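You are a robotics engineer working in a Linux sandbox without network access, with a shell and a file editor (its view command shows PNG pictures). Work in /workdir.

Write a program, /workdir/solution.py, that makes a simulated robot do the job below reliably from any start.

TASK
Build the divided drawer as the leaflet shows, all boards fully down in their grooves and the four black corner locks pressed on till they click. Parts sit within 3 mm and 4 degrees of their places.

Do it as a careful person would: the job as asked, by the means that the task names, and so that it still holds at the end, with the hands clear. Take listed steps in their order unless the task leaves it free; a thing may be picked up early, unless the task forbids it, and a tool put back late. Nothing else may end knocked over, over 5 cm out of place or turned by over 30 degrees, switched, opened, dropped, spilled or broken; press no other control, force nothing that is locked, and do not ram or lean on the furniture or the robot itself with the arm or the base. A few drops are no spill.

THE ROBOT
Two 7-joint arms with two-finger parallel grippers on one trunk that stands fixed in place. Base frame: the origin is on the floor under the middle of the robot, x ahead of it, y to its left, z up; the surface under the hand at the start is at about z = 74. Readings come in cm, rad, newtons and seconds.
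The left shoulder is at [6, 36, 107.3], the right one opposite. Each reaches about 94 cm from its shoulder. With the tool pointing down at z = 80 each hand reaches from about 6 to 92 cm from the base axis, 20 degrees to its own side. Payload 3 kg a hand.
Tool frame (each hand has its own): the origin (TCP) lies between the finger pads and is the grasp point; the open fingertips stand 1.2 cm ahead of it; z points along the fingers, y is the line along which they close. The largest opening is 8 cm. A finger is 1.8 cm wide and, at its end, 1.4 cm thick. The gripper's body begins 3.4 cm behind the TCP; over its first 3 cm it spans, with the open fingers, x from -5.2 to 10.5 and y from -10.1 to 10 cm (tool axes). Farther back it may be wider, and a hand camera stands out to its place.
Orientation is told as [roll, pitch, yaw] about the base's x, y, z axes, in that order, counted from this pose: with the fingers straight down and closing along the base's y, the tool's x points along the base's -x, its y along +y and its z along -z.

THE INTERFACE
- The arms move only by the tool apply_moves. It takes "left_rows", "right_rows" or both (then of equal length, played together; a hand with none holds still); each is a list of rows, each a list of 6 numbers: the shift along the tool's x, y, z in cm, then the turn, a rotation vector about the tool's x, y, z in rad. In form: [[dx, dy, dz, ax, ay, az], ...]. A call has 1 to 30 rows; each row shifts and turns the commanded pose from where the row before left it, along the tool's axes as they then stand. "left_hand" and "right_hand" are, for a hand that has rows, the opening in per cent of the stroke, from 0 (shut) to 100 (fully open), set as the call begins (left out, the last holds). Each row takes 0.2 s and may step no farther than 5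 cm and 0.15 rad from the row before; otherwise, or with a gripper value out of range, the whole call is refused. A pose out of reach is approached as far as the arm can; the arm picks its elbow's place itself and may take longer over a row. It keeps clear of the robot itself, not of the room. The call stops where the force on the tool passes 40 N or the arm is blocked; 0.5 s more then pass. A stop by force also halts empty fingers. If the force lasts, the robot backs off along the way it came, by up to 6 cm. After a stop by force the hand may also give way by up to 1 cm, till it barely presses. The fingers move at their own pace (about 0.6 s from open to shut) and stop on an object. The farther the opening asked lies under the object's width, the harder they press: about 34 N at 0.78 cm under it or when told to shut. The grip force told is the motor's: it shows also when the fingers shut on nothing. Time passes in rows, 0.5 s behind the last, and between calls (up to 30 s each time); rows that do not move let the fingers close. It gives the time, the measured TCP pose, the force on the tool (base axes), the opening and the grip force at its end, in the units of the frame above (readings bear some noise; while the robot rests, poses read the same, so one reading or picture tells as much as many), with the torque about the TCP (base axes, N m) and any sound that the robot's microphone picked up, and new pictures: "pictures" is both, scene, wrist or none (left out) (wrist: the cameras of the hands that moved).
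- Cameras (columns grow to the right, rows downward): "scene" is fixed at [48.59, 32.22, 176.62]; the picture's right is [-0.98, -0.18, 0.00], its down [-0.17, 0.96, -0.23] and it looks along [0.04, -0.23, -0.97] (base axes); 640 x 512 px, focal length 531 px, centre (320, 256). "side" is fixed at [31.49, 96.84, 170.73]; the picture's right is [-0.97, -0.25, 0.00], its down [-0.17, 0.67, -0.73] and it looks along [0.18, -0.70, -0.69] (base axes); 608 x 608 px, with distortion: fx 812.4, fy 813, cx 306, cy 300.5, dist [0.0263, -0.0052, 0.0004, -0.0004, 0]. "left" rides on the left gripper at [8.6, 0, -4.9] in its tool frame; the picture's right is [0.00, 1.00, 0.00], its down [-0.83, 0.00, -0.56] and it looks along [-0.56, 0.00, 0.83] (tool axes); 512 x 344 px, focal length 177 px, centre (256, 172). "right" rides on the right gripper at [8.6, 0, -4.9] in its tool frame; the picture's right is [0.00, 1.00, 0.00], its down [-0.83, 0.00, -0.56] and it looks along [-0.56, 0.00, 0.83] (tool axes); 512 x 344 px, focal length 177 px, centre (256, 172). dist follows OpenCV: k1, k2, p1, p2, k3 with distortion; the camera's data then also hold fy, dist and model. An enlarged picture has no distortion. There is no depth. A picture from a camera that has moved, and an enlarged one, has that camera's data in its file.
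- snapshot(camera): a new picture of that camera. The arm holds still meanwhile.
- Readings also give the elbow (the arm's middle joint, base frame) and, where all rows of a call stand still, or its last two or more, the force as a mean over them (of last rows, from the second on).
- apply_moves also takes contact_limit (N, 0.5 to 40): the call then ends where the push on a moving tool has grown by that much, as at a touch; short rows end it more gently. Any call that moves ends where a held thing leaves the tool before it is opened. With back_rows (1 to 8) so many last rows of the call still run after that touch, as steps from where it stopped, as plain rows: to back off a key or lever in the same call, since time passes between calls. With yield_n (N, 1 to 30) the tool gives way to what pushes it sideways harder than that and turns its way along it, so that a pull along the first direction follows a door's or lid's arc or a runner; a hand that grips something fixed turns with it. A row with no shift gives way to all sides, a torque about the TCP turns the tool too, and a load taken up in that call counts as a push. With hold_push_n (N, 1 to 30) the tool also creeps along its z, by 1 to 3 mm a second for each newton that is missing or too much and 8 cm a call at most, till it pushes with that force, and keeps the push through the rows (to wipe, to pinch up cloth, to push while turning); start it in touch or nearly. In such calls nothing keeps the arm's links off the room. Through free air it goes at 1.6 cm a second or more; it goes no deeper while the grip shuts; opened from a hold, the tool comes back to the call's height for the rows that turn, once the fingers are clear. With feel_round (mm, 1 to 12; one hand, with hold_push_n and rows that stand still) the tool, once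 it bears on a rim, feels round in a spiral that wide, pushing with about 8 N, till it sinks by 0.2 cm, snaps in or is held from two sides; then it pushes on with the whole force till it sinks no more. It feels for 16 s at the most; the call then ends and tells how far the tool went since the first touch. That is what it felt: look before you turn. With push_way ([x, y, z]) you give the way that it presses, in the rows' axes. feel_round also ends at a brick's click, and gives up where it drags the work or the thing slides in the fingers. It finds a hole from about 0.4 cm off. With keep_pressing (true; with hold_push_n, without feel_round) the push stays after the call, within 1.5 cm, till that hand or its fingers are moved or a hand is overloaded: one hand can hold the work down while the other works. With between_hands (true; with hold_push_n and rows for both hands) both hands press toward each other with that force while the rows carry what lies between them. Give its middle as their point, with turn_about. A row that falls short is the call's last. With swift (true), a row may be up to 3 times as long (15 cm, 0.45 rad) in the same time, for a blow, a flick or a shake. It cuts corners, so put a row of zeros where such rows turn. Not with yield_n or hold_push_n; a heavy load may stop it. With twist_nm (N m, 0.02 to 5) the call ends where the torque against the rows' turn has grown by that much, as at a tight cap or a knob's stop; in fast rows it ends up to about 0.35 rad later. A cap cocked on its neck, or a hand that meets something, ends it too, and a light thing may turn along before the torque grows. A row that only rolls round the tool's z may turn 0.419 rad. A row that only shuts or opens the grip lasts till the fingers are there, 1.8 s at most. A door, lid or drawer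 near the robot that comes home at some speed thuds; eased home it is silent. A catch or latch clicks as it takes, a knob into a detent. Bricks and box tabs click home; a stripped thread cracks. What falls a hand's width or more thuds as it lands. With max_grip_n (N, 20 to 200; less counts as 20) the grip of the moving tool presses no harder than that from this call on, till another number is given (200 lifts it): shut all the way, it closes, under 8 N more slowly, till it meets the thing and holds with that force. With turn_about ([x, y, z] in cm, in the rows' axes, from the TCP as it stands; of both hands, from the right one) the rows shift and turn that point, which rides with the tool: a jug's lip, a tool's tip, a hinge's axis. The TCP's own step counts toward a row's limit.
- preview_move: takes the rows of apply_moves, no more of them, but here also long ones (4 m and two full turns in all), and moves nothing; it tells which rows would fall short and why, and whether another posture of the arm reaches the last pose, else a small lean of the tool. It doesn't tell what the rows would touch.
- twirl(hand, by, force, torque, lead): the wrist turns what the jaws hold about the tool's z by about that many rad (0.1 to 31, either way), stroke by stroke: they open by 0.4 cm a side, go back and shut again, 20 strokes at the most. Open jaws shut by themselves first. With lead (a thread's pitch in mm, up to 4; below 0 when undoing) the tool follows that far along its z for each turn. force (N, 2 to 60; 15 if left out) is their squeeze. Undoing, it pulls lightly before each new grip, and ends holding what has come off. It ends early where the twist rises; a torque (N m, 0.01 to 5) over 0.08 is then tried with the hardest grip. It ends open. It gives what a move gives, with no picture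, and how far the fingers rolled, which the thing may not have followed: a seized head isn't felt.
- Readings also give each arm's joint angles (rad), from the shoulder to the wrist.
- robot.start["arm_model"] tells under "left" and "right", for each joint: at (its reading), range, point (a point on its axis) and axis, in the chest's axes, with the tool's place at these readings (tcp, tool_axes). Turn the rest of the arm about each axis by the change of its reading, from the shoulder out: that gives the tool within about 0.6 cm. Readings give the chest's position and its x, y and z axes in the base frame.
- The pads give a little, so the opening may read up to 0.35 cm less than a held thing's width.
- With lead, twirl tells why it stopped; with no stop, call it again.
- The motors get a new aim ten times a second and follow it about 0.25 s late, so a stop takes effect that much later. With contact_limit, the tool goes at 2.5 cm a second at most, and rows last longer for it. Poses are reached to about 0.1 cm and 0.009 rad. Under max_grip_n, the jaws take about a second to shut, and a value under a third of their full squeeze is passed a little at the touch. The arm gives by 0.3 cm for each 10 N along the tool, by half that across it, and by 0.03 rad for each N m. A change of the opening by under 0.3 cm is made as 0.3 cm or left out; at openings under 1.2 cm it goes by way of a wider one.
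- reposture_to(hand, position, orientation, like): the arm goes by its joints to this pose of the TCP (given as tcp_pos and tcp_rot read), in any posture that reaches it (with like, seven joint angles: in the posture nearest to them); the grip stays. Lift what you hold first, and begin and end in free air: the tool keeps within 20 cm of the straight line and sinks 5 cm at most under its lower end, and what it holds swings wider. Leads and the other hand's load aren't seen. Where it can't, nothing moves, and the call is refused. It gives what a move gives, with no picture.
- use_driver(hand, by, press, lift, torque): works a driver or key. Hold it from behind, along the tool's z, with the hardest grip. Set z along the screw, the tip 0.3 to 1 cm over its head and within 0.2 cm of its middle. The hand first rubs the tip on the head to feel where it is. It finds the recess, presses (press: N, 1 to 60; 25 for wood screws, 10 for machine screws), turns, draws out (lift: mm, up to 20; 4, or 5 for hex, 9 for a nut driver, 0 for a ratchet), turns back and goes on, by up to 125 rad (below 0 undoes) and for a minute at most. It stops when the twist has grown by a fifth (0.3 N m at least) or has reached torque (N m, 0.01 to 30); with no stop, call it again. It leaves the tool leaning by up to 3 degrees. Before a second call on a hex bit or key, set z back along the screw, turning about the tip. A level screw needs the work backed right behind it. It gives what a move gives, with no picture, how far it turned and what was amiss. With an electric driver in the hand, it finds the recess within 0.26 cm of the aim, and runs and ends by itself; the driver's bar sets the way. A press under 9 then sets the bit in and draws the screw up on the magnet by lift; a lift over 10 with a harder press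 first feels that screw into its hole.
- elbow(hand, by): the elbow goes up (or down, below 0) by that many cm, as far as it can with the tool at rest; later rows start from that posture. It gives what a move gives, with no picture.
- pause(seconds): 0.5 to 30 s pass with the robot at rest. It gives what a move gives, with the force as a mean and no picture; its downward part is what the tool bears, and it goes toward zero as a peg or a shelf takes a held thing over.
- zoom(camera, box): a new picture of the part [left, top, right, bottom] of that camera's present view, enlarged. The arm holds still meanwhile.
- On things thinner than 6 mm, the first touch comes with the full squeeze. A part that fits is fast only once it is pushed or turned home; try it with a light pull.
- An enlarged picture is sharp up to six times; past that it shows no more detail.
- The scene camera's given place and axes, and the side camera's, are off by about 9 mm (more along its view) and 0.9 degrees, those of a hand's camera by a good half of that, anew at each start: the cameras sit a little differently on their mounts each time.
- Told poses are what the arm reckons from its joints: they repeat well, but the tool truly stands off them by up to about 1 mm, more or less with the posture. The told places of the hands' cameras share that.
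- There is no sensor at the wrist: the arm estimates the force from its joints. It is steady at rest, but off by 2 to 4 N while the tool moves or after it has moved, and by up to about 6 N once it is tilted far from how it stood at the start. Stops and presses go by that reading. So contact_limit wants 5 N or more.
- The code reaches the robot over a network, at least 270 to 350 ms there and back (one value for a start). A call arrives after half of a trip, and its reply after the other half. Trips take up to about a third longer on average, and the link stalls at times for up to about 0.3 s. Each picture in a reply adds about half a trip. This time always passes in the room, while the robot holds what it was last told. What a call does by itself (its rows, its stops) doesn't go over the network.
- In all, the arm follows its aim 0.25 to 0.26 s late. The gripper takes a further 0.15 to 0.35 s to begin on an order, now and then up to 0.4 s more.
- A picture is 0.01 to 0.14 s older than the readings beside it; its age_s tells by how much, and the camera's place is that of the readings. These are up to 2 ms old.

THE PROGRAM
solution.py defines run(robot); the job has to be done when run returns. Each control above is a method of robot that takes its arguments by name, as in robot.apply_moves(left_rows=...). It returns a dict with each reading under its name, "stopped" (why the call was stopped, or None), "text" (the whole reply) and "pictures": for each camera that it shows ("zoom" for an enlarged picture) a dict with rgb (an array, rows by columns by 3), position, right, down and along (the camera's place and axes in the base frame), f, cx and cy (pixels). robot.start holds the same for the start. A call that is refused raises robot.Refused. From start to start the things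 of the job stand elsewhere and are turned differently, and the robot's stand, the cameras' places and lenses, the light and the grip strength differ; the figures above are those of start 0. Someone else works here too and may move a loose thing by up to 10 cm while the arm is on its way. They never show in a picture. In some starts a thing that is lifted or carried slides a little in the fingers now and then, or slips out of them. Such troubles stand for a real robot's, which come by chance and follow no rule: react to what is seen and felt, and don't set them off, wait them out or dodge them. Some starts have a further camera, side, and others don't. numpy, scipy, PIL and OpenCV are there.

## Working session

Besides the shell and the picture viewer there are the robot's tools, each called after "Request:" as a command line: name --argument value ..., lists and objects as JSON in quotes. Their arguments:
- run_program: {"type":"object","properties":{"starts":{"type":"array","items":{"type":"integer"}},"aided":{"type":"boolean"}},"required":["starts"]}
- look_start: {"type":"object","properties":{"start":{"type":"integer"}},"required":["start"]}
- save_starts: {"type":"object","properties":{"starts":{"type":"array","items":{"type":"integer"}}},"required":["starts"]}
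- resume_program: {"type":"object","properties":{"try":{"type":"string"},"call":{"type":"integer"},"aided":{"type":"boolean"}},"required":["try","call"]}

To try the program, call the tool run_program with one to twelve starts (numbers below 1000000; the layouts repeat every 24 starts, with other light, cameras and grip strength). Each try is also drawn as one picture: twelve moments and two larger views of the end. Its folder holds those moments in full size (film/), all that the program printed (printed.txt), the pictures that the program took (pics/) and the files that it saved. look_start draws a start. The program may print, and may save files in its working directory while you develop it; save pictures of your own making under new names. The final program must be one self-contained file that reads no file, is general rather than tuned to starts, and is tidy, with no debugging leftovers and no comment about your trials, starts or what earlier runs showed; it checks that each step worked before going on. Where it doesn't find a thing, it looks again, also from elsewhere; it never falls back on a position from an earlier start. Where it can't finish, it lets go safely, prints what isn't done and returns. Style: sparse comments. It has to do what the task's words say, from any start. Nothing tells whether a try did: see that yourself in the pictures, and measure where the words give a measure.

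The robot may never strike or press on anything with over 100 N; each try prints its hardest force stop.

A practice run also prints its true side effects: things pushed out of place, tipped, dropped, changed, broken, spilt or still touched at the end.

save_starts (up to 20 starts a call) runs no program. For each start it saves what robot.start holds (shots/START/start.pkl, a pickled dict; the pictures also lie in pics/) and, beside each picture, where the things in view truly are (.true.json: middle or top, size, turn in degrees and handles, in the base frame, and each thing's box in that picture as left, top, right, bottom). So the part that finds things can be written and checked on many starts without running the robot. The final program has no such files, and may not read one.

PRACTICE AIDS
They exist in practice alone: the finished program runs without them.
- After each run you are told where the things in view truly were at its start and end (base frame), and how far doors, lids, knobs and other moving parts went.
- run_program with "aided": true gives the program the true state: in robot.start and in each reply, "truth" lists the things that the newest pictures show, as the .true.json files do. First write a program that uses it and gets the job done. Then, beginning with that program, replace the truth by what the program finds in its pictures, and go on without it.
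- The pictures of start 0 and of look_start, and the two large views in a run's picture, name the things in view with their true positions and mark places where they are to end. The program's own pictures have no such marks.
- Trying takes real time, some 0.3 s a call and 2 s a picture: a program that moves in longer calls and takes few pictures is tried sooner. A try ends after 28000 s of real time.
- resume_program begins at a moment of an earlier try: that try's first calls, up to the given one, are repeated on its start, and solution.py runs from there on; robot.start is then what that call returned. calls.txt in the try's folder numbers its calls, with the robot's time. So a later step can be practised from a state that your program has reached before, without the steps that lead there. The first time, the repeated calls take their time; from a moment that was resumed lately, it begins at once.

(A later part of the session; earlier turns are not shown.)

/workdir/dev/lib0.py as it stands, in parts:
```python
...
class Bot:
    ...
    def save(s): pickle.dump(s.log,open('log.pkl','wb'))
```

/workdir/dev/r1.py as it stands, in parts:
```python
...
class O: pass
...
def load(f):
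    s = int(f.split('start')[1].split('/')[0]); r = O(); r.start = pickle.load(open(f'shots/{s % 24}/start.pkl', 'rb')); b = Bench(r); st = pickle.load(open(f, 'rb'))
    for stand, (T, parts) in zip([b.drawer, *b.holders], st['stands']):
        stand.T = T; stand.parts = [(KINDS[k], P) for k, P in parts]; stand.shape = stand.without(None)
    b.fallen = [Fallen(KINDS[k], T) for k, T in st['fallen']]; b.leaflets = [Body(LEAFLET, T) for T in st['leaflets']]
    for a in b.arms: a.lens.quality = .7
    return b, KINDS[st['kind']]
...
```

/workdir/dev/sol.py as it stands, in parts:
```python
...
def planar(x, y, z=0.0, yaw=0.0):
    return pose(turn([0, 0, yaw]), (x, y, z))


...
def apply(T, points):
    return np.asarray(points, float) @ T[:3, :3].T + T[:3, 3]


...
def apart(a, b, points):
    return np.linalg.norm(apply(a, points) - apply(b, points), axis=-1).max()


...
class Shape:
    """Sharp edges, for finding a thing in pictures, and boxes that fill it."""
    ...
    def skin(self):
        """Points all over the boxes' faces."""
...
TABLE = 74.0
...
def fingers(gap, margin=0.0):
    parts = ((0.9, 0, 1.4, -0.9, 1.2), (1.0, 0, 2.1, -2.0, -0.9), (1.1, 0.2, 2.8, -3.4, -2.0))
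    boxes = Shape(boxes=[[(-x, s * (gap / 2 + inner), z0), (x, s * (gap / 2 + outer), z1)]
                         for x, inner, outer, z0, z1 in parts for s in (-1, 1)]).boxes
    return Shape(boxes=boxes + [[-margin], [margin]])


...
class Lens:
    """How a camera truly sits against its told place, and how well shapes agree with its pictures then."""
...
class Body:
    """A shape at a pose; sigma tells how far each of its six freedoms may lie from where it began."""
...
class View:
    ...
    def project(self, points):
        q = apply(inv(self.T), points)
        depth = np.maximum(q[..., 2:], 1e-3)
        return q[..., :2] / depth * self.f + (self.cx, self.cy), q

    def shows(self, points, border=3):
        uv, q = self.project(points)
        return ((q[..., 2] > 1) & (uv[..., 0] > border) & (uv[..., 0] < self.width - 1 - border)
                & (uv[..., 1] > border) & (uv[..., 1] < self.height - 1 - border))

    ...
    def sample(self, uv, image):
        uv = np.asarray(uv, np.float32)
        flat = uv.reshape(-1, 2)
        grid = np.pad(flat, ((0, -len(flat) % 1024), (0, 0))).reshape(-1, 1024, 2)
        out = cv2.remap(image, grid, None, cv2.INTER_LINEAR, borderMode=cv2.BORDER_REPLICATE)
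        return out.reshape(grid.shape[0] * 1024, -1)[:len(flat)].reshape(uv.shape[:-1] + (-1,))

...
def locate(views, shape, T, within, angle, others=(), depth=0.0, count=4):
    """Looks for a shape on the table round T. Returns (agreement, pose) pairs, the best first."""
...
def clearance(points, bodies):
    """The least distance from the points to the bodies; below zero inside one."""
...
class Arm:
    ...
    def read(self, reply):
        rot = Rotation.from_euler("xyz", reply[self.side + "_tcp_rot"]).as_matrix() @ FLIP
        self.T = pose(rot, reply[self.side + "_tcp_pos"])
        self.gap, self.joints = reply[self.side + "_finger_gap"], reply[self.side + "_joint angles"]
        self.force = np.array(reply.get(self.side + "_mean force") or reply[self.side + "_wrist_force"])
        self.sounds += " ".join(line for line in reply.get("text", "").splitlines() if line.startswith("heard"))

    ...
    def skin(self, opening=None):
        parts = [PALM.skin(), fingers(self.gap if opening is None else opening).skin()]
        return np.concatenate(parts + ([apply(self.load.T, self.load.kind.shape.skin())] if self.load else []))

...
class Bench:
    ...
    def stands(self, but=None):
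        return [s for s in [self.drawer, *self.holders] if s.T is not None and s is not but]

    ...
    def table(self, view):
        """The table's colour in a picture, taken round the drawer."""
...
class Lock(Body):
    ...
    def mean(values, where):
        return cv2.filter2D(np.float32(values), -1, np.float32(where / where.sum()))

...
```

```bash
cd /workdir; cat src/f_boards.py
```

```text
# ---------------------------------------------------------------- boards

FINGER_ROOM = 1.3
HOVER = STUD_TOP + 0.5


def board_ends(kind):
    return [(kind.length / 2, 0, 0), (-kind.length / 2, 0, 0)]


def board_hold(end, offset, height, tilt):
    """The tool in a board's frame. The offset counts from the board's middle toward the camera."""
    return planar(0, 0, 0, end) @ tool_pose((-offset, 0, height), 0, tilt)


def board_holds(kind):
    """The holds with which a board can be seated, as (cost, pose)."""
    tilts, depths = {0.33: 0, 0.45: 0.25, 0.2: 0.4, 0.05: 2.5, -0.2: 5}, {1.5: 0, 1.05: 0.4, 0.6: 1.0}
    return [(1.2 * rank + tilts[tilt] + depths[depth], board_hold(end, offset, kind.height - depth, tilt))
            for end in (0, np.pi) for rank, offset in enumerate(kind.holds) for tilt in tilts for depth in depths]


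def cramp(arm, T, opening, bodies):
    """A cost for little room round the fingers and the hand."""
    beside = clearance(apply(T, fingers(opening).skin()), bodies)
    above = arm.room(T, PALM.skin(), bodies) if beside > -0.3 else 0
    return 8 * max(0, 0.2 - beside) + 8 * max(0, 0.45 - above) if above > 0.1 else np.inf


def seating(bench, arm, kind, put):
    """What it costs to let a board go with the tool at this pose."""
    cost = arm.strain(put, raised(put, 8))
    if np.isfinite(cost):
        cost += cramp(arm, put, kind.thickness + FINGER_ROOM, bench.stands() + bench.leaflets)
    return cost


class Carry:
    """A way to bring a board from a stand to a pose."""

    def __init__(self, arm, stand, board, hold, goal, cost):
        self.arm, self.stand, self.board, self.hold, self.opening = arm, stand, board, hold, None
        self.pick, self.put = stand.T @ board[1] @ hold, goal @ hold
        self.cost = (cost + arm.strain(self.pick, raised(self.pick, 8)) + arm.strain(self.put, raised(self.put, 8))
                     + 0.5 * arm.parked + (not arm.lens.quality) + 0.01 * apart(self.pick, self.put, (0, 0, 0))
                     + 0.1 * abs(arm.yaw(self.pick) - arm.yaw(self.put)))

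    def weigh_room(self, bench):
        """Adds to the cost where the hand has little room, and chooses the fingers' opening."""
        kind = self.board[0]
        rest = bench.things(self.stand) + [Body(self.stand.without(self.board), self.stand.T)]
        cost, self.opening = min((cramp(self.arm, self.pick, opening, rest) + extra, opening)
                                 for opening, extra in ((kind.thickness + FINGER_ROOM, 0), (kind.thickness + 0.7, 0.3)))
        self.cost += cost + cramp(self.arm, self.put, kind.thickness + FINGER_ROOM, rest)
        skin = np.r_[PALM.skin(), apply(inv(self.hold), kind.shape.skin())]
        if np.isfinite(self.cost) and bench.route(self.arm, self.pick, self.put, skin)[0] < 0.1:
            self.cost = np.inf


def cheapest(bench, plans, limit=np.inf):
    """The plan that costs least, and less than the limit, once the room for it has been weighed, or None."""
    best = None
    for plan in sorted(plans, key=lambda p: p.cost):
        if plan.cost >= limit:
            break
        plan.weigh_room(bench)
        if plan.cost < limit:
            best, limit = plan, plan.cost
    return best


def easiest_carry(bench, sources, goals):
    """The best way for one of the (stand, board) pairs to one of the goals, or None."""
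    return cheapest(bench, (Carry(arm, stand, board, hold, goal, cost) for arm in bench.arms for stand, board in sources
                            for goal in goals for cost, hold in board_holds(board[0])))


def grip_board(bench, carry):
    """Shuts the fingers on a board, if it stands where known. Returns its pose in the tool frame, or None."""
    arm, stand, (kind, slot) = carry.arm, carry.stand, carry.board
    bench.ready(arm)
    bench.travel(arm, raised(stand.T @ slot @ carry.hold, 7), carry.opening)
    views = [arm.look()]
    if not bench.track(arm, stand, views):
        return None
    body = Body(kind.shape, stand.level() @ slot, [0.3, 0.1, 0.05, 0.001, 0.001, 0.005])
    if fit(views, [body], [Body(stand.without(carry.board), stand.T)]) < 0.4 * arm.lens.quality:
        return None
    pick = body.T @ carry.hold
    arm.move(raised(pick, 3.0), step=2.0)
    arm.align(raised(pick, 3.0), np.eye(4), 16, (0.15, 0.1))
    if not arm.lower(arm.T[2, 3] - pick[2, 3], 0.5, guard=9):
        arm.move(opening=0)
        if abs(arm.gap - kind.thickness + 0.05) < 0.25:
            held = apply(inv(arm.T), body.T[:3, 3])
            return pose(inv(carry.hold)[:3, :3], held * (1, 0, 1))
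        arm.release(carry.opening)
    arm.lower(-6, 2.0)
    return None


def slide_drawer(bench, pull):
    """Slides the drawer by its front till it stands that far forward of its first place."""
    drawer, front = bench.drawer, bench.drawer.parts[0]
    for _ in range(5):
        shift = planar(-pull - apply(inv(drawer.home), drawer.T[:3, 3])[0], 0)
        if abs(shift[0, 3]) < 1:
            return
        carry = easiest_carry(bench, [(drawer, front)], [drawer.T @ shift @ front[1]])
        if carry is None:
            break
        if grip_board(bench, carry) is not None:
            arm, before = carry.arm, carry.arm.T
            arm.move(shifted(before, drawer.level()[:3, :3] @ shift[:3, 3]), step=0.4, guard=25)
            arm.release(FRONT.thickness + FINGER_ROOM)
            drawer.T = shifted(drawer.T, (arm.T - before)[:3, 3] * (1, 1, 0))
            arm.lower(-7, 1.5)
            bench.track(arm, drawer, [arm.look()])
            return
    raise Trouble("the drawer can't be slid along")


def with_room(bench, plan, easy):
    """Plans a step; if it costs more than easy, tries whether it goes better with the drawer slid a little."""
    drawer, best = bench.drawer, plan()
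    if best is not None and best.cost < easy or not drawer.parts:
        return best
    here, least, chosen = drawer.T, np.inf if best is None else best.cost - 2, None
    for pull in (0.0, 2.0, 3.0, 4.0, -2.0, -3.3, -4.2):
        shift = -pull - apply(inv(drawer.home), here[:3, 3])[0]
        drawer.T = here @ planar(shift, 0)
        if abs(shift) > 1 and clearance(apply(drawer.T, drawer.shape.skin()), bench.things(drawer)) > 0.1:
            after = plan()
            if after is not None and after.cost + 0.2 * abs(pull) < least:
                least, chosen = after.cost + 0.2 * abs(pull), pull
    drawer.T = here
    if chosen is None:
        return best
    slide_drawer(bench, chosen)
    return plan()


def board_guesses(views, shape, known):
    """Fits a held board in several ways, about its point of grip. Yields (merit, pose)."""
    way = abs(np.diff(shape.edges, axis=1)[:, 0])
    sides, ends = (Shape(shape.edges[keep], shape.boxes)
                   for keep in (way[:, 0] > 1, (way[:, 0] < 1) & (way[:, 1] > 0.1)))

    def merit(T):
        on_sides, on_ends = (np.concatenate([m.support(within) for m in mark(views, [Body(part, T)])] + [np.zeros(0)])
                             for part, within in ((sides, 0.4), (ends, 0.8)))
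        return on_sides.sum() / (len(on_sides) + 10) + 0.5 * (on_ends - 0.4).sum() / (len(on_ends) + 4)

    steady = Body(shape, known, [0.15, 0.1, 0.05, 0.003, 0.004, 0.005])
    fit(views, [steady], reach=(0.2, 0.15, 0.1, 0.06, 0.05, 0.04))
    yield merit(steady.T) + 0.08, steady.T
    for pitch, drop in ((0, 0), (0.15, 0), (-0.15, 0), (0, 0.8), (0, 1.3), (0, 1.8)):
        line = Body(sides, known @ twist([0, 0, -drop, 0, pitch, 0]), [0.001, 0.1, 0.3, 0.003, 0.2, 0.005])
        fit(views, [line], reach=(0.25, 0.2, 0.12, 0.08, 0.05, 0.04))
        for guess in [line.T] + search(views, ends, [line.T], (span(2.5, 0.05), [0], [0]), 0.08, 2):
            body = Body(shape, guess, [0.3, 0.1, 0.1, 0.003, 0.05, 0.005])
            fit(views, [body], reach=(0.1, 0.06, 0.05, 0.04))
            yield merit(body.T) - 0.03 * np.linalg.norm(body.T[:3, 3] - known[:3, 3]), body.T


def gauge_board(load, views):
    """Measures how a board sits in the fingers. Returns its pose in the tool frame."""
    views, shapes = [from_tool(view) for view in views], [load.kind.shape]
    eye = apply(inv(load.T), views[0].T[:3, 3])[1]
    if abs(eye) > load.kind.thickness / 2:  # a face shows, so its foot may make the outline
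        edges = shapes[0].edges.copy()
        edges[(abs(edges[:, 1, 0] - edges[:, 0, 0]) > 1) & (edges[:, 0, 1] * eye > 0), :, 2] = 0.15
        shapes.append(Shape(edges, shapes[0].boxes))
    grip = planar(*apply(inv(load.T), (0, 0, 0.3)))
    found = [guess for shape in shapes for guess in board_guesses(views, shape.at(inv(grip)), load.T @ grip)]
    return max(found, key=lambda f: f[0])[1] @ inv(grip)


def close_views(arm):
    kind = arm.load.kind
    top = apply(arm.load.T, [(x, 0, kind.height) for x in span(kind.length / 2 + 1.2, 0.4)])
    return arm.look_closely(apply(arm.T, top[top[:, 0] > 1.5]), 2.5)


def way_in(kind, low):
    """A board's poses from over the rim to well inside its grooves, against its seat (z from the table)."""
    if kind is FRONT:  # the dovetails guide it from outside only
        return [planar(0, 0.13, HOVER), planar(0, 0.13, RIM - 1.1)], planar(0, 0.04)
    corner = planar(low * kind.length / 2, 0)
    slanted = corner @ twist([0, 0, 0, 0, low * 0.05, 0]) @ inv(corner)
    # The low end enters first and goes to the back of its groove, which leaves all the play to the other end.
    way = [planar(-0.15 * low, 0, z) @ slanted for z in (HOVER, RIM - 0.7, RIM - 0.7)]
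    way += [planar(0.12 * low, 0, RIM - 0.7) @ slanted] * 2
    return way + [planar(0.12 * low, 0, RIM - 0.8), planar(0, 0, RIM - 1.2)], np.eye(4)


def measure_hold(bench, arm, in_doubt):
    """Measures how the board sits in the fingers; in doubt, against other backgrounds too. Returns the pictures."""
    load, views = arm.load, close_views(arm)
    held = gauge_board(load, views)
    if in_doubt or apart(held, load.T, board_ends(load.kind)) > 0.3:
        above = raised(arm.T, 5)
        for side in (-1, 1):
            arm.move(above, bench.aside(arm, above, (6 * side, 3 * side)), step=2.0)
            views += close_views(arm)
        held = gauge_board(load, views)
    load.T = held
    return views


def lift_board(bench, arm):
    """Raises the held board over all parts and checks its hold before it is carried. Tells whether it has slid."""
    load = arm.load
    bench.use(arm)
    arm.lower(min(0, apply(arm.T, arm.skin())[:, 2].min() - bench.cruise()), 3.0)
    slid = apart(gauge_board(load, close_views(arm)), load.T, board_ends(load.kind)) > 0.6
    if slid:
        measure_hold(bench, arm, True)
    return slid


def tipped(arm):
    """Measures the held board anew. Returns by what angle its end at +x has risen in the fingers."""
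    before, arm.load.T = arm.load.T, gauge_board(arm.load, close_views(arm))
    return (inv(before) @ arm.load.T)[2, 0]


def insert_board(bench, arm, seat, in_doubt):
    """Lowers the held board into its grooves and lets it go."""
    drawer, kind = bench.drawer, arm.load.kind
    ends, bias, caught = board_ends(kind), 0.0, 0

    def heights():
        return apply(arm.T @ arm.load.T, ends)[:, 2] - drawer.T[2, 3]

    for _ in range(6):
        bench.travel(arm, drawer.T @ levelled(seat, HOVER) @ inv(arm.load.T))
        if not bench.track(arm, drawer, measure_hold(bench, arm, in_doubt)):
            continue
        place, hold = drawer.level() @ levelled(seat, 0) @ planar(bias, 0), inv(arm.load.T)
        if apart(arm.T @ arm.load.T, raised(place, HOVER), ends) > 1.0:
            bench.travel(arm, raised(place, HOVER) @ hold)
        low = caught or max((-1, 1), key=lambda end: arm.slack(place @ way_in(kind, end)[0][0] @ hold))
        way, inside = way_in(kind, low)
        arm.align(place @ way[0] @ hold, arm.load.T, kind.length, (0.04 if kind is FRONT else 0.06, 0.08))
        stopped = arm.move(*(place @ T @ hold for T in way[1:]), step=0.3, guard=7)
        slip = tipped(arm)
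        if not stopped and abs(slip) < 0.035:
            arm.move(*(raised(place @ inside @ hold, z) for z in (RIM - 2.1, seat[2, 3] - 0.6)), step=0.25, guard=9)
            if heights().max() > seat[2, 3] + 0.4:
                slip = tipped(arm)
            if heights().max() < RIM - 2:
                arm.lower(-0.1, 0.2)
                arm.release(kind.thickness + FINGER_ROOM)
                return
        if abs(slip) > 0.02 and kind is not FRONT:
            caught = np.sign(slip)
            bias = np.clip(bias - 0.1 * caught, -0.3, 0.3)
        arm.lower(heights().min() - HOVER - 0.5, 1.0)
        in_doubt = True
    raise Stuck(f"the {kind.name} doesn't go into its grooves")


def is_down(kind, T):
    """Tells whether a board with this pose against its seat is fully down in its grooves."""
    off = apply(T, [(x, 0, z) for x, _, _ in board_ends(kind) for z in (0, kind.height)]) - [
        (x, 0, z) for x, _, _ in board_ends(kind) for z in (0, kind.height)]
    return abs(off).max() < 0.55


def inspect_board(bench, arm, kind, seat):
    """Looks from the side whether a board that was let go in its grooves is fully down."""
    drawer, above = bench.drawer, raised(arm.T, 7)
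    arm.move(above, bench.aside(arm, above, (-11, 11, -7, 7)), step=2.0)
    views = [arm.look()]
    drawer.T = home_in(views, drawer.shape, drawer.T, [Body(kind.shape, drawer.T @ seat)], within=0.3)[1]
    frames = [drawer.T @ raised(seat, 2.8) @ twist([0, 0, 0, 0, a, 0]) for a in span(0.3, 0.02)]
    grid, found = (span(0.45, 0.15), [0], span(2.7, 0.15)), []
    for guess in [drawer.T @ seat] + search(views, kind.shape, frames, grid, 0.15, 3):
        body = Body(kind.shape, guess, [0.1, 0.04, 0.2, 0.005, 0.015, 0.003])
        score = fit(views, [body], [drawer], reach=(0.2, 0.15, 0.1, 0.06))
        down = is_down(kind, inv(drawer.T @ seat) @ body.T)
        found.append((score + 0.12 * down, down))
    score, down = max(found)
    if score < 0.45 * arm.lens.quality or not down:
        raise Lost(kind, drawer.T @ seat)


def take_board(bench, carry):
    """Draws a board out of its stand. Returns the arm that holds it, or None if the stand has moved."""
    arm, stand, (kind, slot), known = carry.arm, carry.stand, carry.board, carry.stand.T
    held = grip_board(bench, carry)
    if held is None and apart(stand.T, known, board_ends(kind)) > 1:
        return None
    stand.remove(carry.board)
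    if held is None:
        raise Lost(kind, stand.T @ slot)
    arm.load = Load(kind, held, arm.T)
    arm.lower(-RIM if stand is bench.drawer else -2.5, 0.8)
    return arm


def fetch_board(bench, kind, seats):
    sources = [(holder, board) for holder in bench.holders for board in holder.parts if board[0] is kind]
    carry = with_room(bench, lambda: easiest_carry(bench, sources, [bench.drawer.T @ T for T in seats]), 6)
    if carry is None:
        raise Trouble(f"no hand can bring the {kind.name} to its place")
    return take_board(bench, carry)


def put_back(bench, arm):
    """Brings what a hand holds to where it was taken, and lets it go on touching. Returns its pose."""
    load = arm.load
    bench.travel(arm, raised(load.origin, 3))
    arm.lower(20, 0.4, guard=7)
    arm.release(min(arm.gap + FINGER_ROOM, Arm.STROKE))
    T = arm.T @ load.T
    arm.lower(-7, 1.5)
    return T
```

View /workdir/runs/049_start154/film.png

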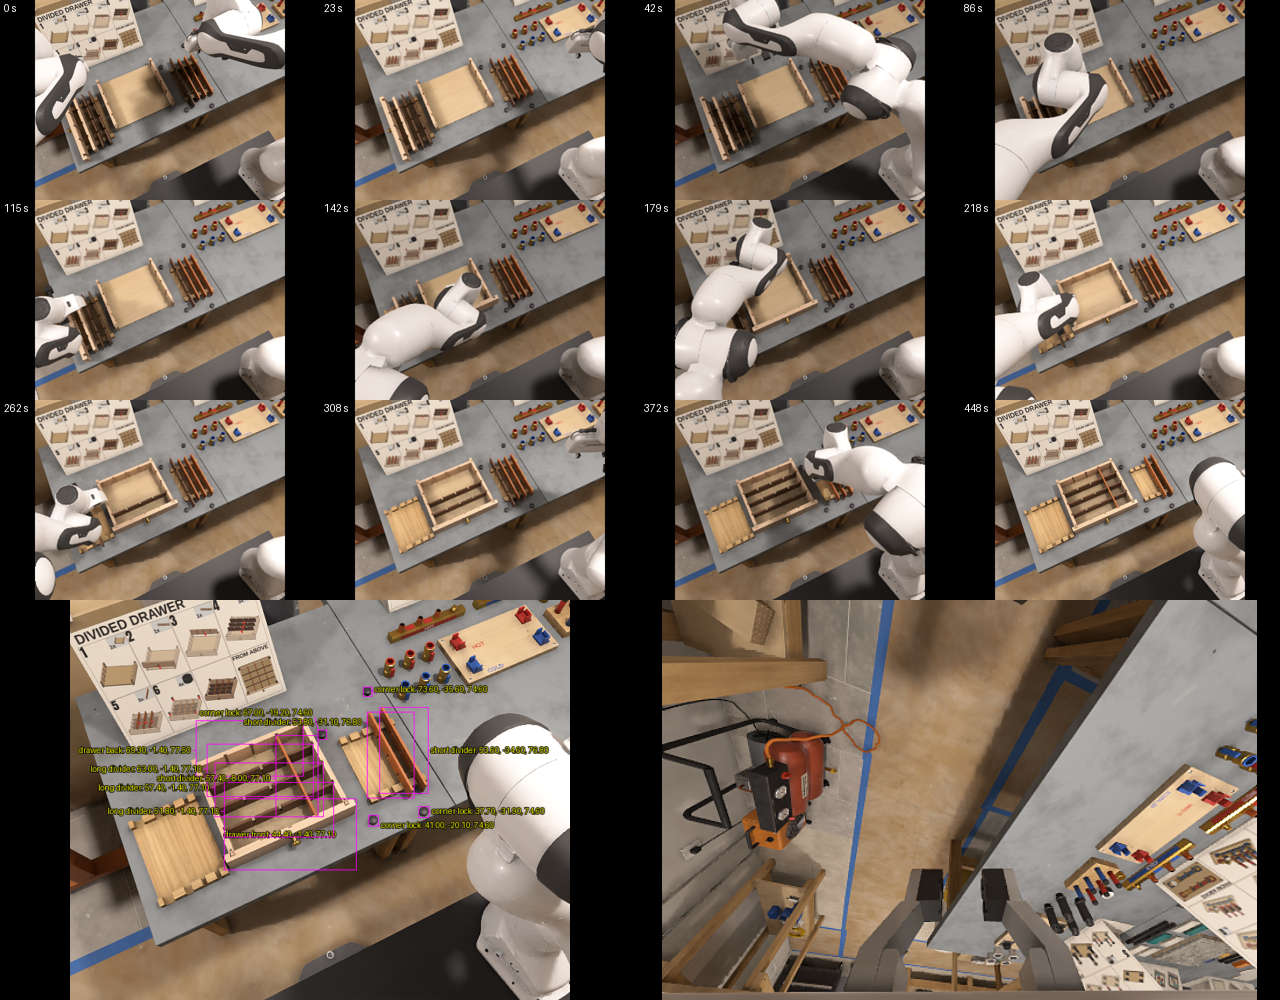

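```bash
cd /workdir; cat dev/r1.py | head -40; grep -E "leaflets|find |ready|track" runs/049_start154/trace.txt | grep -v pic | cut -c1-200; python3 - <<'E'
import pickle, numpy as np
np.set_printoptions(precision=3, suppress=True)
L = pickle.load(open('runs/049_start154/log.pkl','rb'))
for p in L[-6:]: print(p['call'], p['cam'], p['stands'][0][:3,3], p['stands'][0][2,:3], p['stands'][2][:3,3], p['stands'][2][2,:3])
E
```

```text
import glob, sys, pickle, numpy as np, time
exec(''.join(open(f).read() for f in sorted(glob.glob('src/*.py'))))
np.set_printoptions(precision=2, suppress=True, linewidth=200)
class O: pass
KINDS = {k.name: k for k in (FRONT, BACK, LONG, SHORT, LOCK)}
def load(f):
    s = int(f.split('start')[1].split('/')[0]); r = O(); r.start = pickle.load(open(f'shots/{s % 24}/start.pkl', 'rb')); b = Bench(r); st = pickle.load(open(f, 'rb'))
    for stand, (T, parts) in zip([b.drawer, *b.holders], st['stands']):
        stand.T = T; stand.parts = [(KINDS[k], P) for k, P in parts]; stand.shape = stand.without(None)
    b.fallen = [Fallen(KINDS[k], T) for k, T in st['fallen']]; b.leaflets = [Body(LEAFLET, T) for T in st['leaflets']]
    for a in b.arms: a.lens.quality = .7
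    return b, KINDS[st['kind']]
if __name__ == '__main__':
    b, kind = load(sys.argv[1]); board = b.fallen[0]
    print('drawer', b.drawer.T[:3, 3], 'leaflets', [(l.T[:3, 3], np.degrees(heading(l.T))) for l in b.leaflets], [(h.T[:2, 3], np.degrees(heading(h.T))) for h in b.holders]); print(corners(board).min(0), corners(board).max(0))
    rows = []
    for arm in b.arms:
        for cost, side, hold in any_holds(kind):
            if board.T[2] @ hold[:, 2] > -.3: continue
            for lean in (0, -.15, .15, -.3, .3, -.55, .55):
                r = Rescue(arm, board, cost, side, hold, lean); T = board.T @ r.enter
                if T[2, 2] > -.6: continue
                sl = min(arm.slack(P) for P in (T, T @ planar(0, 0, -6), raised(T, 8)))
                if sl < -2: continue
                rest = b.things(board); near = rest + [board, Body(TRUNK, np.eye(4))]
                beside = max(clearance(apply(T, fingers(o).skin()), near) for o in (r.width + .8, r.width + 1.3, r.width + 1.8))
                above = arm.room(T, PALM.skin(), rest)
                rows.append((min(sl, beside * 2, above), arm.side, side, T[:3, 3], T[:3, 2], lean, round(sl, 1), round(beside, 2), round(above, 2)))
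    for r in sorted(rows, key=lambda r: -r[0])[:12]: print(*r[1:])
[5 4] find drawer (55.98,-1.83,74.00,-0.58)
[5 6] leaflets ['(91.18,3.63,73.91,-0.19)', '(43.78,-45.18,74.01,0.05)']
[16 12] ready right 4 0.69 [-0.114 -0.166 -0.345 -0.002 -0.     0.007] (57.60,-1.52,74.02,-0.22)
[16 16] find holder (54.35,23.37,74.00,1.74)
[16 19] find holder (53.82,-29.46,74.00,-2.36)
[16 29] leaflets ['(92.73,4.15,73.98,-0.23)', '(45.31,-59.16,73.98,-0.24)']
[28 34] ready left 4 0.69 [ 0.391  0.474 -0.693 -0.002  0.008 -0.001] (57.42,-1.39,74.02,0.00)
[31 34] track holder True [-0.203  0.086  0.039  0.001  0.001  0.005] 1.09
[41 37] track drawer True [ 0.039  0.022 -0.024  0.001  0.001  0.001] 1.0
[54 38] track holder True [-0.006 -0.043 -0.001 -0.002  0.001 -0.   ] 1.07
[64 40] track drawer True [-0.058 -0.066  0.036 -0.    -0.001 -0.006] 1.0
[75 44] track holder True [-0.023  0.072 -0.056 -0.001 -0.002  0.   ] 0.93
[85 47] track drawer True [-0.024  0.019 -0.027  0.001 -0.001 -0.001] 1.04
[96 50] track holder True [ 0.027 -0.049  0.059 -0.     0.001 -0.002] 0.91
[106 55] track drawer True [-0.012  0.017  0.019 -0.001  0.002 -0.   ] 1.05
[122 59] track holder True [ 0.051  0.002  0.078  0.001 -0.001  0.001] 1.07
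[132 61] track drawer True [ 0.195 -0.114  0.045 -0.001  0.001 -0.003] 1.01
[144 69] track holder True [-0.035 -0.006 -0.043 -0.    -0.001 -0.001] 1.05
[154 72] track drawer True [-0.003  0.051 -0.016 -0.004 -0.004 -0.002] 0.88
151 right [57.527 -1.574 74.128] [-0.006  0.001  1.   ] [ 53.834 -29.466  74.035] [0.002 0.001 1.   ]
153 right [57.527 -1.574 74.128] [-0.006  0.001  1.   ] [ 53.834 -29.466  74.035] [0.002 0.001 1.   ]
154 right [57.527 -1.574 74.128] [-0.006  0.001  1.   ] [ 53.834 -29.466  74.035] [0.002 0.001 1.   ]
158 right [57.524 -1.523 74.112] [-0.002 -0.004  1.   ] [ 53.834 -29.466  74.035] [0.002 0.001 1.   ]
159 right [57.524 -1.523 74.112] [-0.002 -0.004  1.   ] [ 53.834 -29.466  74.035] [0.002 0.001 1.   ]
164 right [57.524 -1.523 74.112] [-0.002 -0.004  1.   ] [ 53.834 -29.466  74.035] [0.002 0.001 1.   ]
```

```bash
cd /workdir; ls runs/049_start154 | head -20; python3 - <<'E'
from PIL import Image
import glob
f=sorted(glob.glob('runs/049_start154/d*_survey.jpg')); ims=[Image.open(x) for x in f]; print([i.size for i in ims])
W=max(i.size[0] for i in ims); o=Image.new('RGB',(W,sum(i.size[1] for i in ims))); y=0
for i in ims: o.paste(i,(0,y)); y+=i.size[1]
o.save('pics/a.png')
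E
for t in runs/0[34]*/trace.txt; do s=${t%/trace.txt}; s=${s##*start}; echo "$((s%24)) $(grep leaflets $t | tail -1 | sed -E 's/.*leaflets//; s/\.[0-9]+//g; s/[\x27]//g')"; done | sort -n | awk '{k=$1; $1=""; a[k]=a[k] "|" $0} END{for(k in a) print k, a[k]}' | sort -n | cut -c1-330
```

```text
calls.txt
d000_survey.jpg
d001_cal.jpg
d002_survey.jpg
d003_cal.jpg
d004_track.jpg
d005_track.jpg
d006_track.jpg
d007_track.jpg
d008_track.jpg
d009_track.jpg
d010_track.jpg
d011_track.jpg
d012_track.jpg
d013_track.jpg
d014_track.jpg
d015_track.jpg
film
film.png
log.pkl
[(640, 512), (1664, 512)]
0 | [(85,3,73,-9)]| [(85,3,74,-9)]
1 | [(97,0,73,-0)]| [(97,0,73,0), (109,-70,74,-0)]
2 | [(88,-8,73,0)]| [(88,-8,73,0)]
3 | [(75,-25,73,4)]| [(75,-25,73,4)]
4 | [(80,-34,73,7)]| [(80,-34,73,7)]
5 | [(85,-3,73,-9)]
6 | [(78,-44,73,-2)]| [(78,-44,73,-2)]
7 | [(78,-9,73,-3)]| [(78,-9,74,-3)]
8 | [(88,24,73,49)]| [(88,24,73,49)]| [(88,24,74,49)]| [(88,24,74,49)]
9 | [(80,-31,73,-7)]| [(81,-31,73,-7), (111,-33,74,-7)]| [(81,-31,73,-7), (113,-32,74,-7)]
10 | [(92,4,73,-0), (45,-59,73,-0)]| [(92,4,73,-0)]| [(92,4,73,-0)]| [(92,4,73,0)]| [(92,4,73,0)]
11 | [(75,43,73,32)]| [(75,43,73,32)]| [(75,44,73,32)]| [(75,44,73,32)]
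12 | [(102,-2,73,-16)]| [(102,-2,73,-16)]| [(102,-2,73,-16)]| [(102,-2,73,-16)]| [(102,-2,73,-16)]| [(103,-2,74,-16)]
13 | [(89,-5,73,-1)]
17 | [(89,21,73,44)]| [(90,21,74,43)]| [(90,21,74,44), (108,36,74,44)]
18 | [(85,-44,73,3)]
19 | [(77,-9,74,-0)]
20 | [(103,-13,73,-1)]| [(103,-13,73,-1)]
21 | [(97,-2,73,7)]| [(97,-2,73,7)]
22 | [(98,5,73,1)]| [(98,5,73,1)]| [(98,5,73,1)]
23 | [(99,8,73,-1)]| [(99,8,73,-1)]
```

View /workdir/pics/a.png

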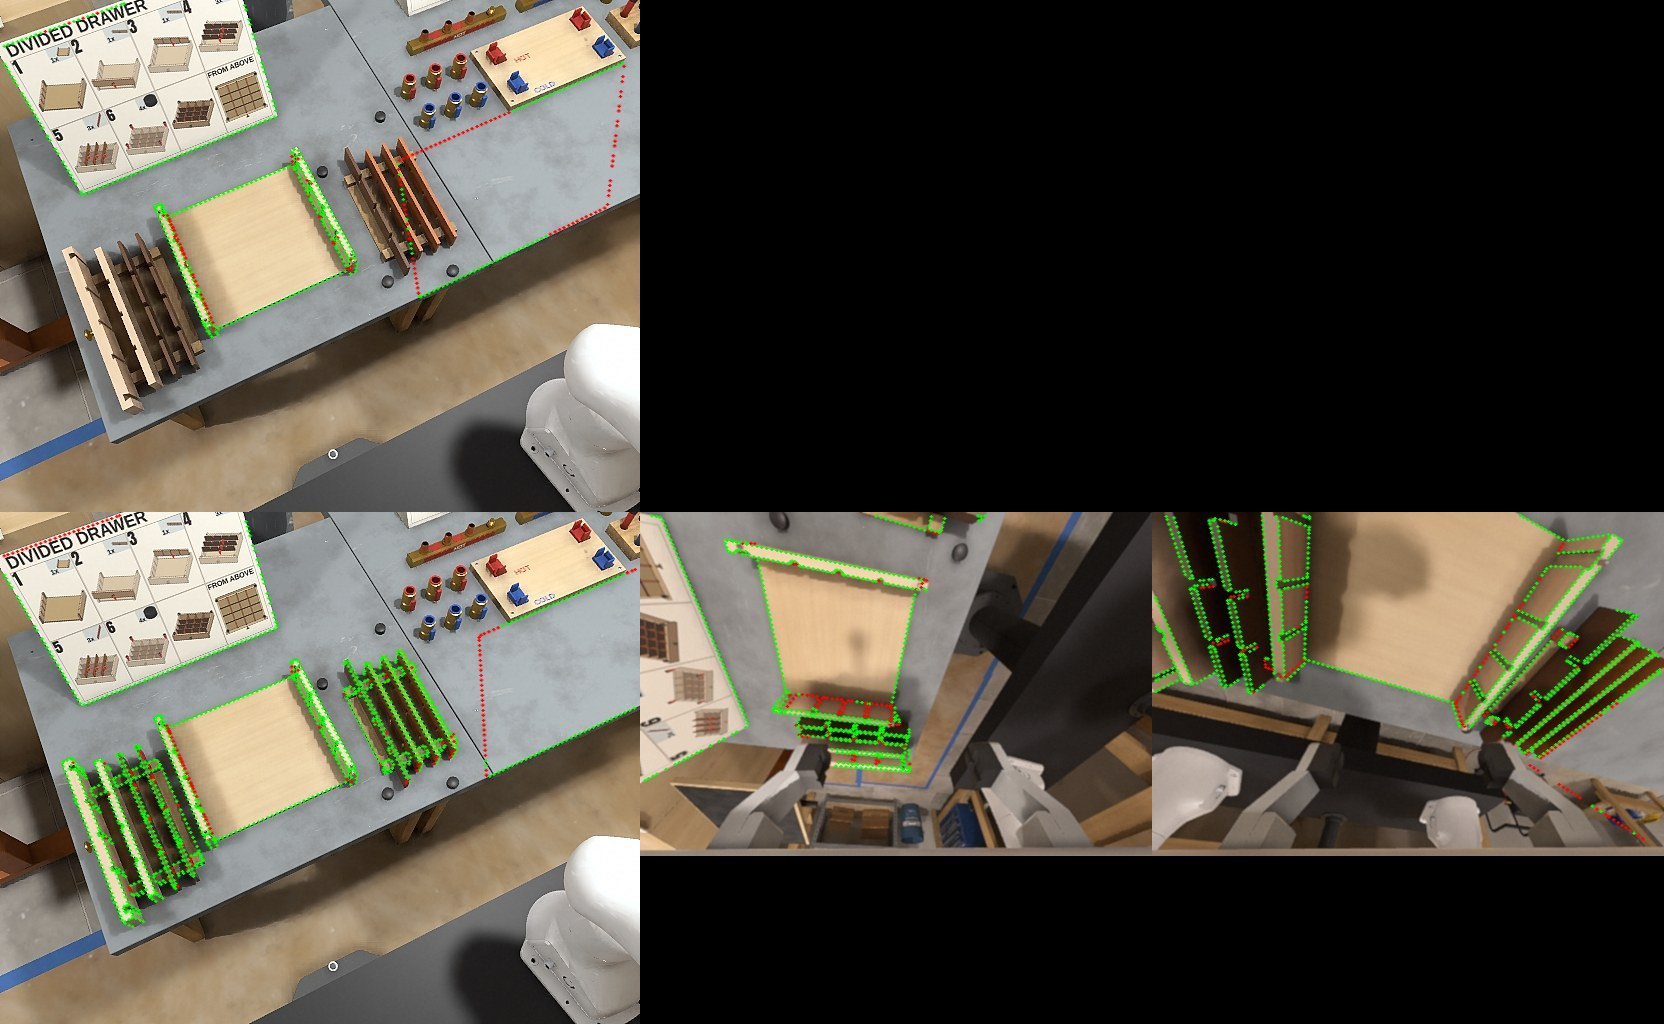

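```bash
cd /workdir; ls runs/*/log.pkl | wc -l; df -h . | tail -1; cat > dev/l1.py <<'E'
import sys; A = sys.argv[1:]; __name__ = 'lib'
exec(open('dev/r1.py').read())
import re
out = []
for d in A:
    L = pickle.load(open(d + '/log.pkl', 'rb')); s = int(d.split('start')[1]); r = O(); r.start = pickle.load(open(f'shots/{s % 24}/start.pkl', 'rb')); b = Bench(r)
    k = next((i for i, p in enumerate(L) if all(T is not None for T in p['stands'])), None)
    if k is None or L[0]['cam'] != 'scene': continue
    b.lens.T = L[k]['slens']
    for st, T in zip([b.drawer, *b.holders], L[k]['stands']): st.T = T
    views = []
    for p in L[:k]:
        if p['cam'] == 'scene': views.append(View(p, b.lens))
        else:
            lens = Lens(1, 1); lens.T = L[k]['tool'][p['cam']][2]; T, gap = p['tool'][p['cam']][:2]
            views.append(View(p, lens, [Body(fingers(gap, 0.12) + Shape(boxes=[[(-3.0, -10, -9), (3.0, 10, -3.6)]]), T)]))
    views = views[:5]; others = b.stands()
    guesses = [T for view in views for _, T in locate([view], LEAFLET, planar(80, 0, TABLE), (40, 80), 1.3, others)]
    seen = []
    for score, T in sorted((home_in(views, LEAFLET, T, others) for T in guesses), key=lambda f: -f[0]):
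        if score < .25 or any(apart(T, o, (0, 0, 0)) < 3 for o in seen): continue
        seen.append(T)
        sheet = apply(T, [(-9.6 + 0.578 * z, y, z + 0.7) for z in np.arange(2, 25, 1.) for y in np.arange(-19, 20, 1.)])
        cs = [v.sample(v.project(sheet[v.shows(sheet)])[0], v.rgb) / b.table(v) for v in views if v.shows(sheet).any()]
        colours = np.concatenate(cs or [np.zeros((1, 3))])
        room = min(clearance(apply(other.T, other.shape.skin()), [Body(LEAFLET, T)]) for other in others)
        out.append((d, s % 24, score, T, room, cs))
pickle.dump(out, open(f'dev/leaf{len(A)}_{A[0][-3:]}.pkl', 'wb'))
E
ls -d runs/0[2-4]*_start* | while read d; do [ -f $d/log.pkl ] && echo $d; done > /tmp/all.txt; wc -l /tmp/all.txt; split -n l/2 /tmp/all.txt /tmp/part_; (timeout 570 python3 dev/l1.py $(tail -30 /tmp/part_aa) &  timeout 570 python3 dev/l1.py $(tail -30 /tmp/part_ab); wait); ls dev/leaf*
```

```text
126
/dev/vda        252G   14G   68G  17% /
96 /tmp/all.txt
dev/leaf30_128.pkl
dev/leaf30_t12.pkl
```

```bash
cd /workdir; cat > dev/l2.py <<'E'
import pickle, glob, numpy as np
rows = []
for f in glob.glob('dev/leaf*.pkl'):
    for d, lay, score, T, room, cs in pickle.load(open(f, 'rb')):
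        c = np.concatenate(cs or [np.zeros((1, 3))]); m = c.min(1)
        white = (m > 1.1).mean()
        if score > .3 and white > .25:
            ink = np.mean(np.concatenate([x.mean(1) < 0.75 * np.percentile(x.mean(1), 70) for x in cs]))
            rows.append((lay, d[5:], round(score, 2), tuple(T[:2, 3].round().astype(int).tolist()), round(room, 1), round(white, 2), round((m > 1.25).mean(), 2), round(float(np.median(m)), 2), round(ink, 2)))
for r in sorted(rows): print(*r)
E
python3 dev/l2.py | awk '{print}' | cut -c1-90 | head -150
```

```text
0 042_start144 0.36 (76, 6) 0.0 0.27 0.19 0.95 0.36
0 042_start144 0.42 (84, -7) 5.0 0.42 0.34 1.0 0.43
0 042_start144 0.73 (86, 3) 5.0 0.47 0.35 1.06 0.37
1 026_start1 0.37 (86, 0) -0.0 0.29 0.17 0.96 0.31
1 026_start1 0.37 (98, -16) 5.0 0.4 0.29 0.97 0.47
1 026_start1 0.42 (86, 5) -0.5 0.28 0.16 0.94 0.38
1 026_start1 0.48 (98, -21) 5.0 0.32 0.23 0.96 0.39
1 026_start1 0.48 (98, 12) 5.0 0.45 0.29 1.02 0.43
1 026_start1 0.74 (98, 0) 5.0 0.5 0.36 1.11 0.35
1 027_start1 0.38 (86, -3) 0.0 0.26 0.17 0.97 0.24
1 027_start1 0.41 (86, 5) -0.5 0.28 0.16 0.94 0.37
1 027_start1 0.45 (98, -20) 5.0 0.34 0.3 0.97 0.49
1 027_start1 0.74 (98, 0) 5.0 0.5 0.36 1.1 0.35
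1 043_start145 0.38 (86, -4) 0.0 0.25 0.17 0.97 0.23
1 043_start145 0.44 (86, 3) -0.5 0.26 0.18 0.96 0.26
1 043_start145 0.69 (109, -70) 5.0 0.56 0.41 1.18 0.34
1 043_start145 0.84 (98, 0) 5.0 0.43 0.35 1.02 0.4
2 043_start146 0.46 (89, 3) 5.0 0.43 0.35 1.01 0.45
2 043_start146 0.76 (89, -8) 5.0 0.49 0.42 1.1 0.38
3 024_start3 0.43 (71, -29) -0.0 0.38 0.29 0.99 0.34
3 024_start3 0.43 (71, -24) -0.0 0.38 0.3 0.99 0.34
3 024_start3 0.44 (71, -38) -0.0 0.31 0.25 0.99 0.36
3 024_start3 0.54 (76, -37) 3.8 0.36 0.29 0.95 0.38
3 024_start3 0.55 (74, -15) 3.8 0.34 0.26 0.93 0.42
3 024_start3 0.77 (75, -26) 3.8 0.4 0.32 0.98 0.34
3 025_start3 0.43 (71, -38) -0.0 0.32 0.26 0.99 0.36
3 025_start3 0.43 (71, -24) -0.0 0.39 0.3 1.0 0.35
3 025_start3 0.54 (74, -15) 3.7 0.35 0.27 0.94 0.42
3 025_start3 0.77 (75, -26) 3.8 0.4 0.33 0.98 0.35
3 043_start147 0.53 (76, -37) 3.8 0.38 0.28 0.97 0.37
3 043_start147 0.55 (74, -15) 3.8 0.36 0.27 0.91 0.45
3 043_start147 0.56 (75, -22) 3.8 0.41 0.29 0.97 0.43
3 043_start147 0.79 (75, -26) 3.8 0.38 0.28 0.95 0.43
4 024_start4 0.5 (79, -24) 3.9 0.35 0.22 0.89 0.44
4 024_start4 0.5 (80, -29) 3.8 0.44 0.28 0.97 0.42
4 024_start4 0.74 (81, -35) 5.0 0.44 0.29 0.99 0.39
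4 027_start4 0.5 (80, -27) 3.9 0.41 0.3 0.96 0.43
4 027_start4 0.51 (79, -24) 3.9 0.35 0.23 0.89 0.44
4 027_start4 0.74 (81, -35) 5.0 0.43 0.29 0.99 0.39
4 043_start148 0.51 (79, -24) 3.8 0.4 0.33 0.95 0.46
4 043_start148 0.73 (81, -35) 5.0 0.46 0.37 1.05 0.4
6 025_start6 0.32 (71, -47) -0.1 0.34 0.28 1.01 0.28
6 025_start6 0.52 (79, -37) 5.0 0.53 0.47 1.18 0.41
6 025_start6 0.52 (79, -33) 5.0 0.43 0.34 1.01 0.44
6 025_start6 0.6 (77, -66) 5.0 0.36 0.3 1.02 0.38
6 025_start6 0.64 (78, -55) 5.0 0.51 0.44 1.11 0.42
6 025_start6 0.8 (78, -45) 5.0 0.53 0.43 1.13 0.36
6 027_start6 0.32 (71, -47) 0.0 0.35 0.28 1.01 0.27
6 027_start6 0.52 (79, -33) 5.0 0.43 0.34 1.01 0.44
6 027_start6 0.64 (78, -55) 5.0 0.51 0.44 1.12 0.41
6 027_start6 0.8 (78, -45) 5.0 0.54 0.43 1.13 0.35
6 045_start150 0.41 (71, -39) -0.0 0.32 0.26 0.98 0.4
6 045_start150 0.49 (79, -33) 5.0 0.45 0.39 1.0 0.45
6 045_start150 0.54 (78, -55) 5.0 0.47 0.41 1.06 0.45
6 045_start150 0.75 (78, -44) 5.0 0.52 0.42 1.12 0.36
7 029_start79 0.41 (79, -1) 5.0 0.5 0.39 1.1 0.38
7 029_start79 0.42 (79, 2) 5.0 0.47 0.36 1.06 0.42
7 029_start79 0.43 (71, 4) -0.5 0.3 0.23 0.95 0.36
7 029_start79 0.55 (78, -20) 5.0 0.49 0.42 1.08 0.42
7 029_start79 0.73 (79, -9) 5.0 0.51 0.41 1.11 0.36
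7 045_start151 0.39 (71, -7) 0.0 0.44 0.31 1.04 0.37
7 045_start151 0.48 (71, 5) -0.5 0.31 0.22 0.99 0.26
7 045_start151 0.5 (79, 2) 5.0 0.48 0.38 1.06 0.42
7 045_start151 0.57 (78, -20) 5.0 0.54 0.47 1.22 0.42
7 045_start151 0.75 (79, -9) 5.0 0.53 0.45 1.16 0.37
8 029_start80 0.71 (89, 25) 5.0 0.53 0.43 1.13 0.38
8 030_start80 0.71 (89, 25) 5.0 0.53 0.42 1.14 0.38
8 031_start104 0.71 (88, 25) 5.0 0.53 0.43 1.15 0.36
8 034_start128 0.36 (105, 18) 5.0 0.65 0.59 1.33 0.32
8 034_start128 0.41 (95, 19) 5.0 0.56 0.47 1.18 0.41
8 034_start128 0.44 (69, 31) -0.5 0.29 0.18 0.97 0.2
8 034_start128 0.73 (89, 25) 5.0 0.57 0.46 1.18 0.35
8 045_start152 0.41 (82, 19) 0.1 0.33 0.25 1.03 0.27
8 045_start152 0.43 (97, 18) 5.0 0.45 0.41 1.02 0.46
8 045_start152 0.47 (93, 21) 5.0 0.48 0.39 1.06 0.43
8 045_start152 0.73 (88, 25) 5.0 0.51 0.41 1.12 0.38
9 025_start9 0.33 (106, -27) 5.0 0.58 0.37 1.16 0.2
9 025_start9 0.58 (82, -20) 5.0 0.41 0.17 1.0 0.39
9 025_start9 0.77 (81, -31) 5.0 0.45 0.2 1.04 0.38
9 030_start81 0.44 (112, -33) 5.0 0.56 0.43 1.13 0.17
9 030_start81 0.5 (80, -42) 5.0 0.49 0.34 1.08 0.39
9 030_start81 0.79 (81, -32) 5.0 0.52 0.31 1.11 0.33
9 034_start129 0.51 (82, -20) 5.0 0.39 0.0 0.94 0.41
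9 034_start129 0.78 (81, -32) 5.0 0.39 0.01 0.99 0.34
9 049_start153 0.33 (106, -26) 5.0 0.7 0.55 1.29 0.17
9 049_start153 0.45 (115, -23) 5.0 0.62 0.55 1.29 0.2
9 049_start153 0.47 (114, -32) 5.0 0.61 0.55 1.32 0.2
9 049_start153 0.5 (83, -18) 5.0 0.47 0.4 1.05 0.42
9 049_start153 0.54 (80, -42) 5.0 0.49 0.44 1.07 0.42
9 049_start153 0.55 (84, -11) 5.0 0.37 0.31 0.92 0.48
9 049_start153 0.7 (82, -28) 5.0 0.52 0.44 1.13 0.38
9 049_start153 0.8 (81, -32) 5.0 0.47 0.4 1.07 0.39
10 029_start82 0.43 (93, 16) 5.0 0.45 0.36 1.02 0.46
10 029_start82 0.68 (93, 5) 5.0 0.56 0.47 1.17 0.32
10 030_start82 0.53 (93, 9) 5.0 0.53 0.47 1.15 0.4
10 030_start82 0.79 (93, 5) 5.0 0.51 0.41 1.11 0.38
10 034_start130 0.76 (93, 4) 5.0 0.49 0.41 1.09 0.38
10 036_start202 0.5 (93, -7) 5.0 0.42 0.35 0.98 0.48
10 036_start202 0.5 (93, -2) 5.0 0.51 0.46 1.14 0.42
10 036_start202 0.53 (93, 15) 5.0 0.47 0.4 1.03 0.44
10 036_start202 0.72 (93, 4) 5.0 0.52 0.43 1.12 0.38
10 037_start202 0.49 (93, -2) 5.0 0.52 0.46 1.14 0.42
10 037_start202 0.49 (93, 12) 5.0 0.52 0.45 1.14 0.41
10 037_start202 0.5 (93, -6) 5.0 0.47 0.43 1.03 0.47
10 037_start202 0.52 (93, 16) 5.0 0.43 0.33 1.01 0.45
10 037_start202 0.71 (93, 4) 5.0 0.52 0.43 1.12 0.38
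10 049_start154 0.42 (45, -59) 1.2 0.49 0.0 1.1 0.11
10 049_start154 0.44 (45, -48) -0.5 0.37 0.0 1.06 0.15
10 049_start154 0.74 (93, 4) 5.0 0.53 0.43 1.13 0.36
11 029_start83 0.72 (75, 44) 4.4 0.42 0.37 1.02 0.37
11 031_start107 0.72 (75, 44) 4.3 0.43 0.15 1.04 0.35
11 034_start131 0.7 (75, 44) 4.3 0.46 0.4 1.04 0.36
11 036_start203 0.79 (75, 44) 4.3 0.4 0.28 0.96 0.42
11 049_start155 0.68 (75, 44) 4.3 0.42 0.33 1.0 0.36
12 024_start12 0.54 (106, 8) 4.7 0.48 0.36 1.05 0.37
12 024_start12 0.57 (100, -13) 3.1 0.35 0.26 0.96 0.4
12 024_start12 0.73 (103, -2) 4.0 0.41 0.32 1.01 0.34
12 025_start12 0.55 (106, 8) 4.7 0.43 0.31 1.02 0.37
12 025_start12 0.56 (100, -13) 3.1 0.35 0.26 0.96 0.4
12 025_start12 0.73 (103, -2) 4.0 0.41 0.32 1.02 0.34
12 026_start12 0.55 (106, 8) 4.7 0.43 0.29 1.02 0.37
12 026_start12 0.57 (100, -13) 3.0 0.35 0.25 0.96 0.4
12 026_start12 0.73 (103, -2) 4.0 0.41 0.31 1.01 0.34
12 029_start84 0.31 (61, -62) 5.0 0.68 0.0 1.12 0.0
12 029_start84 0.46 (101, -8) 4.0 0.48 0.36 1.07 0.38
12 029_start84 0.51 (100, -13) 3.1 0.41 0.31 1.02 0.42
12 029_start84 0.51 (105, 5) 4.0 0.52 0.41 1.13 0.37
12 029_start84 0.51 (106, 9) 4.7 0.46 0.31 1.03 0.4
12 029_start84 0.69 (103, -2) 4.0 0.47 0.35 1.06 0.36
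12 030_start84 0.31 (61, -58) 4.3 0.64 0.0 1.11 0.0
12 030_start84 0.45 (101, -9) 3.9 0.47 0.37 1.04 0.4
12 030_start84 0.49 (104, 2) 4.0 0.53 0.37 1.16 0.36
12 030_start84 0.51 (100, -13) 3.0 0.44 0.35 1.03 0.42
12 030_start84 0.51 (106, 8) 4.7 0.5 0.34 1.09 0.39
12 030_start84 0.7 (103, -2) 4.0 0.47 0.35 1.06 0.37
12 034_start132 0.38 (96, -1) 0.0 0.37 0.26 0.98 0.43
12 034_start132 0.45 (96, 11) -0.5 0.29 0.2 0.96 0.23
12 034_start132 0.51 (101, -8) 4.0 0.47 0.35 1.05 0.4
12 034_start132 0.53 (100, -13) 3.0 0.38 0.28 1.0 0.44
12 034_start132 0.81 (103, -2) 4.0 0.43 0.34 1.04 0.39
12 036_start204 0.49 (106, 8) 4.7 0.5 0.45 1.1 0.41
12 036_start204 0.5 (100, -13) 3.1 0.42 0.32 0.99 0.43
12 036_start204 0.69 (103, -2) 4.0 0.51 0.41 1.12 0.35
12 037_start204 0.48 (106, 8) 4.7 0.47 0.38 1.04 0.42
12 037_start204 0.49 (100, -13) 3.0 0.46 0.37 1.03 0.42
12 037_start204 0.69 (103, -2) 4.0 0.51 0.41 1.11 0.35
12 046_start300 0.5 (106, 8) 4.7 0.52 0.43 1.15 0.37
12 046_start300 0.52 (100, -12) 3.2 0.46 0.38 1.01 0.43
12 046_start300 0.68 (103, -2) 4.1 0.47 0.39 1.08 0.34
12 049_start156 0.51 (102, -5) 4.0 0.49 0.4 1.07 0.39
```

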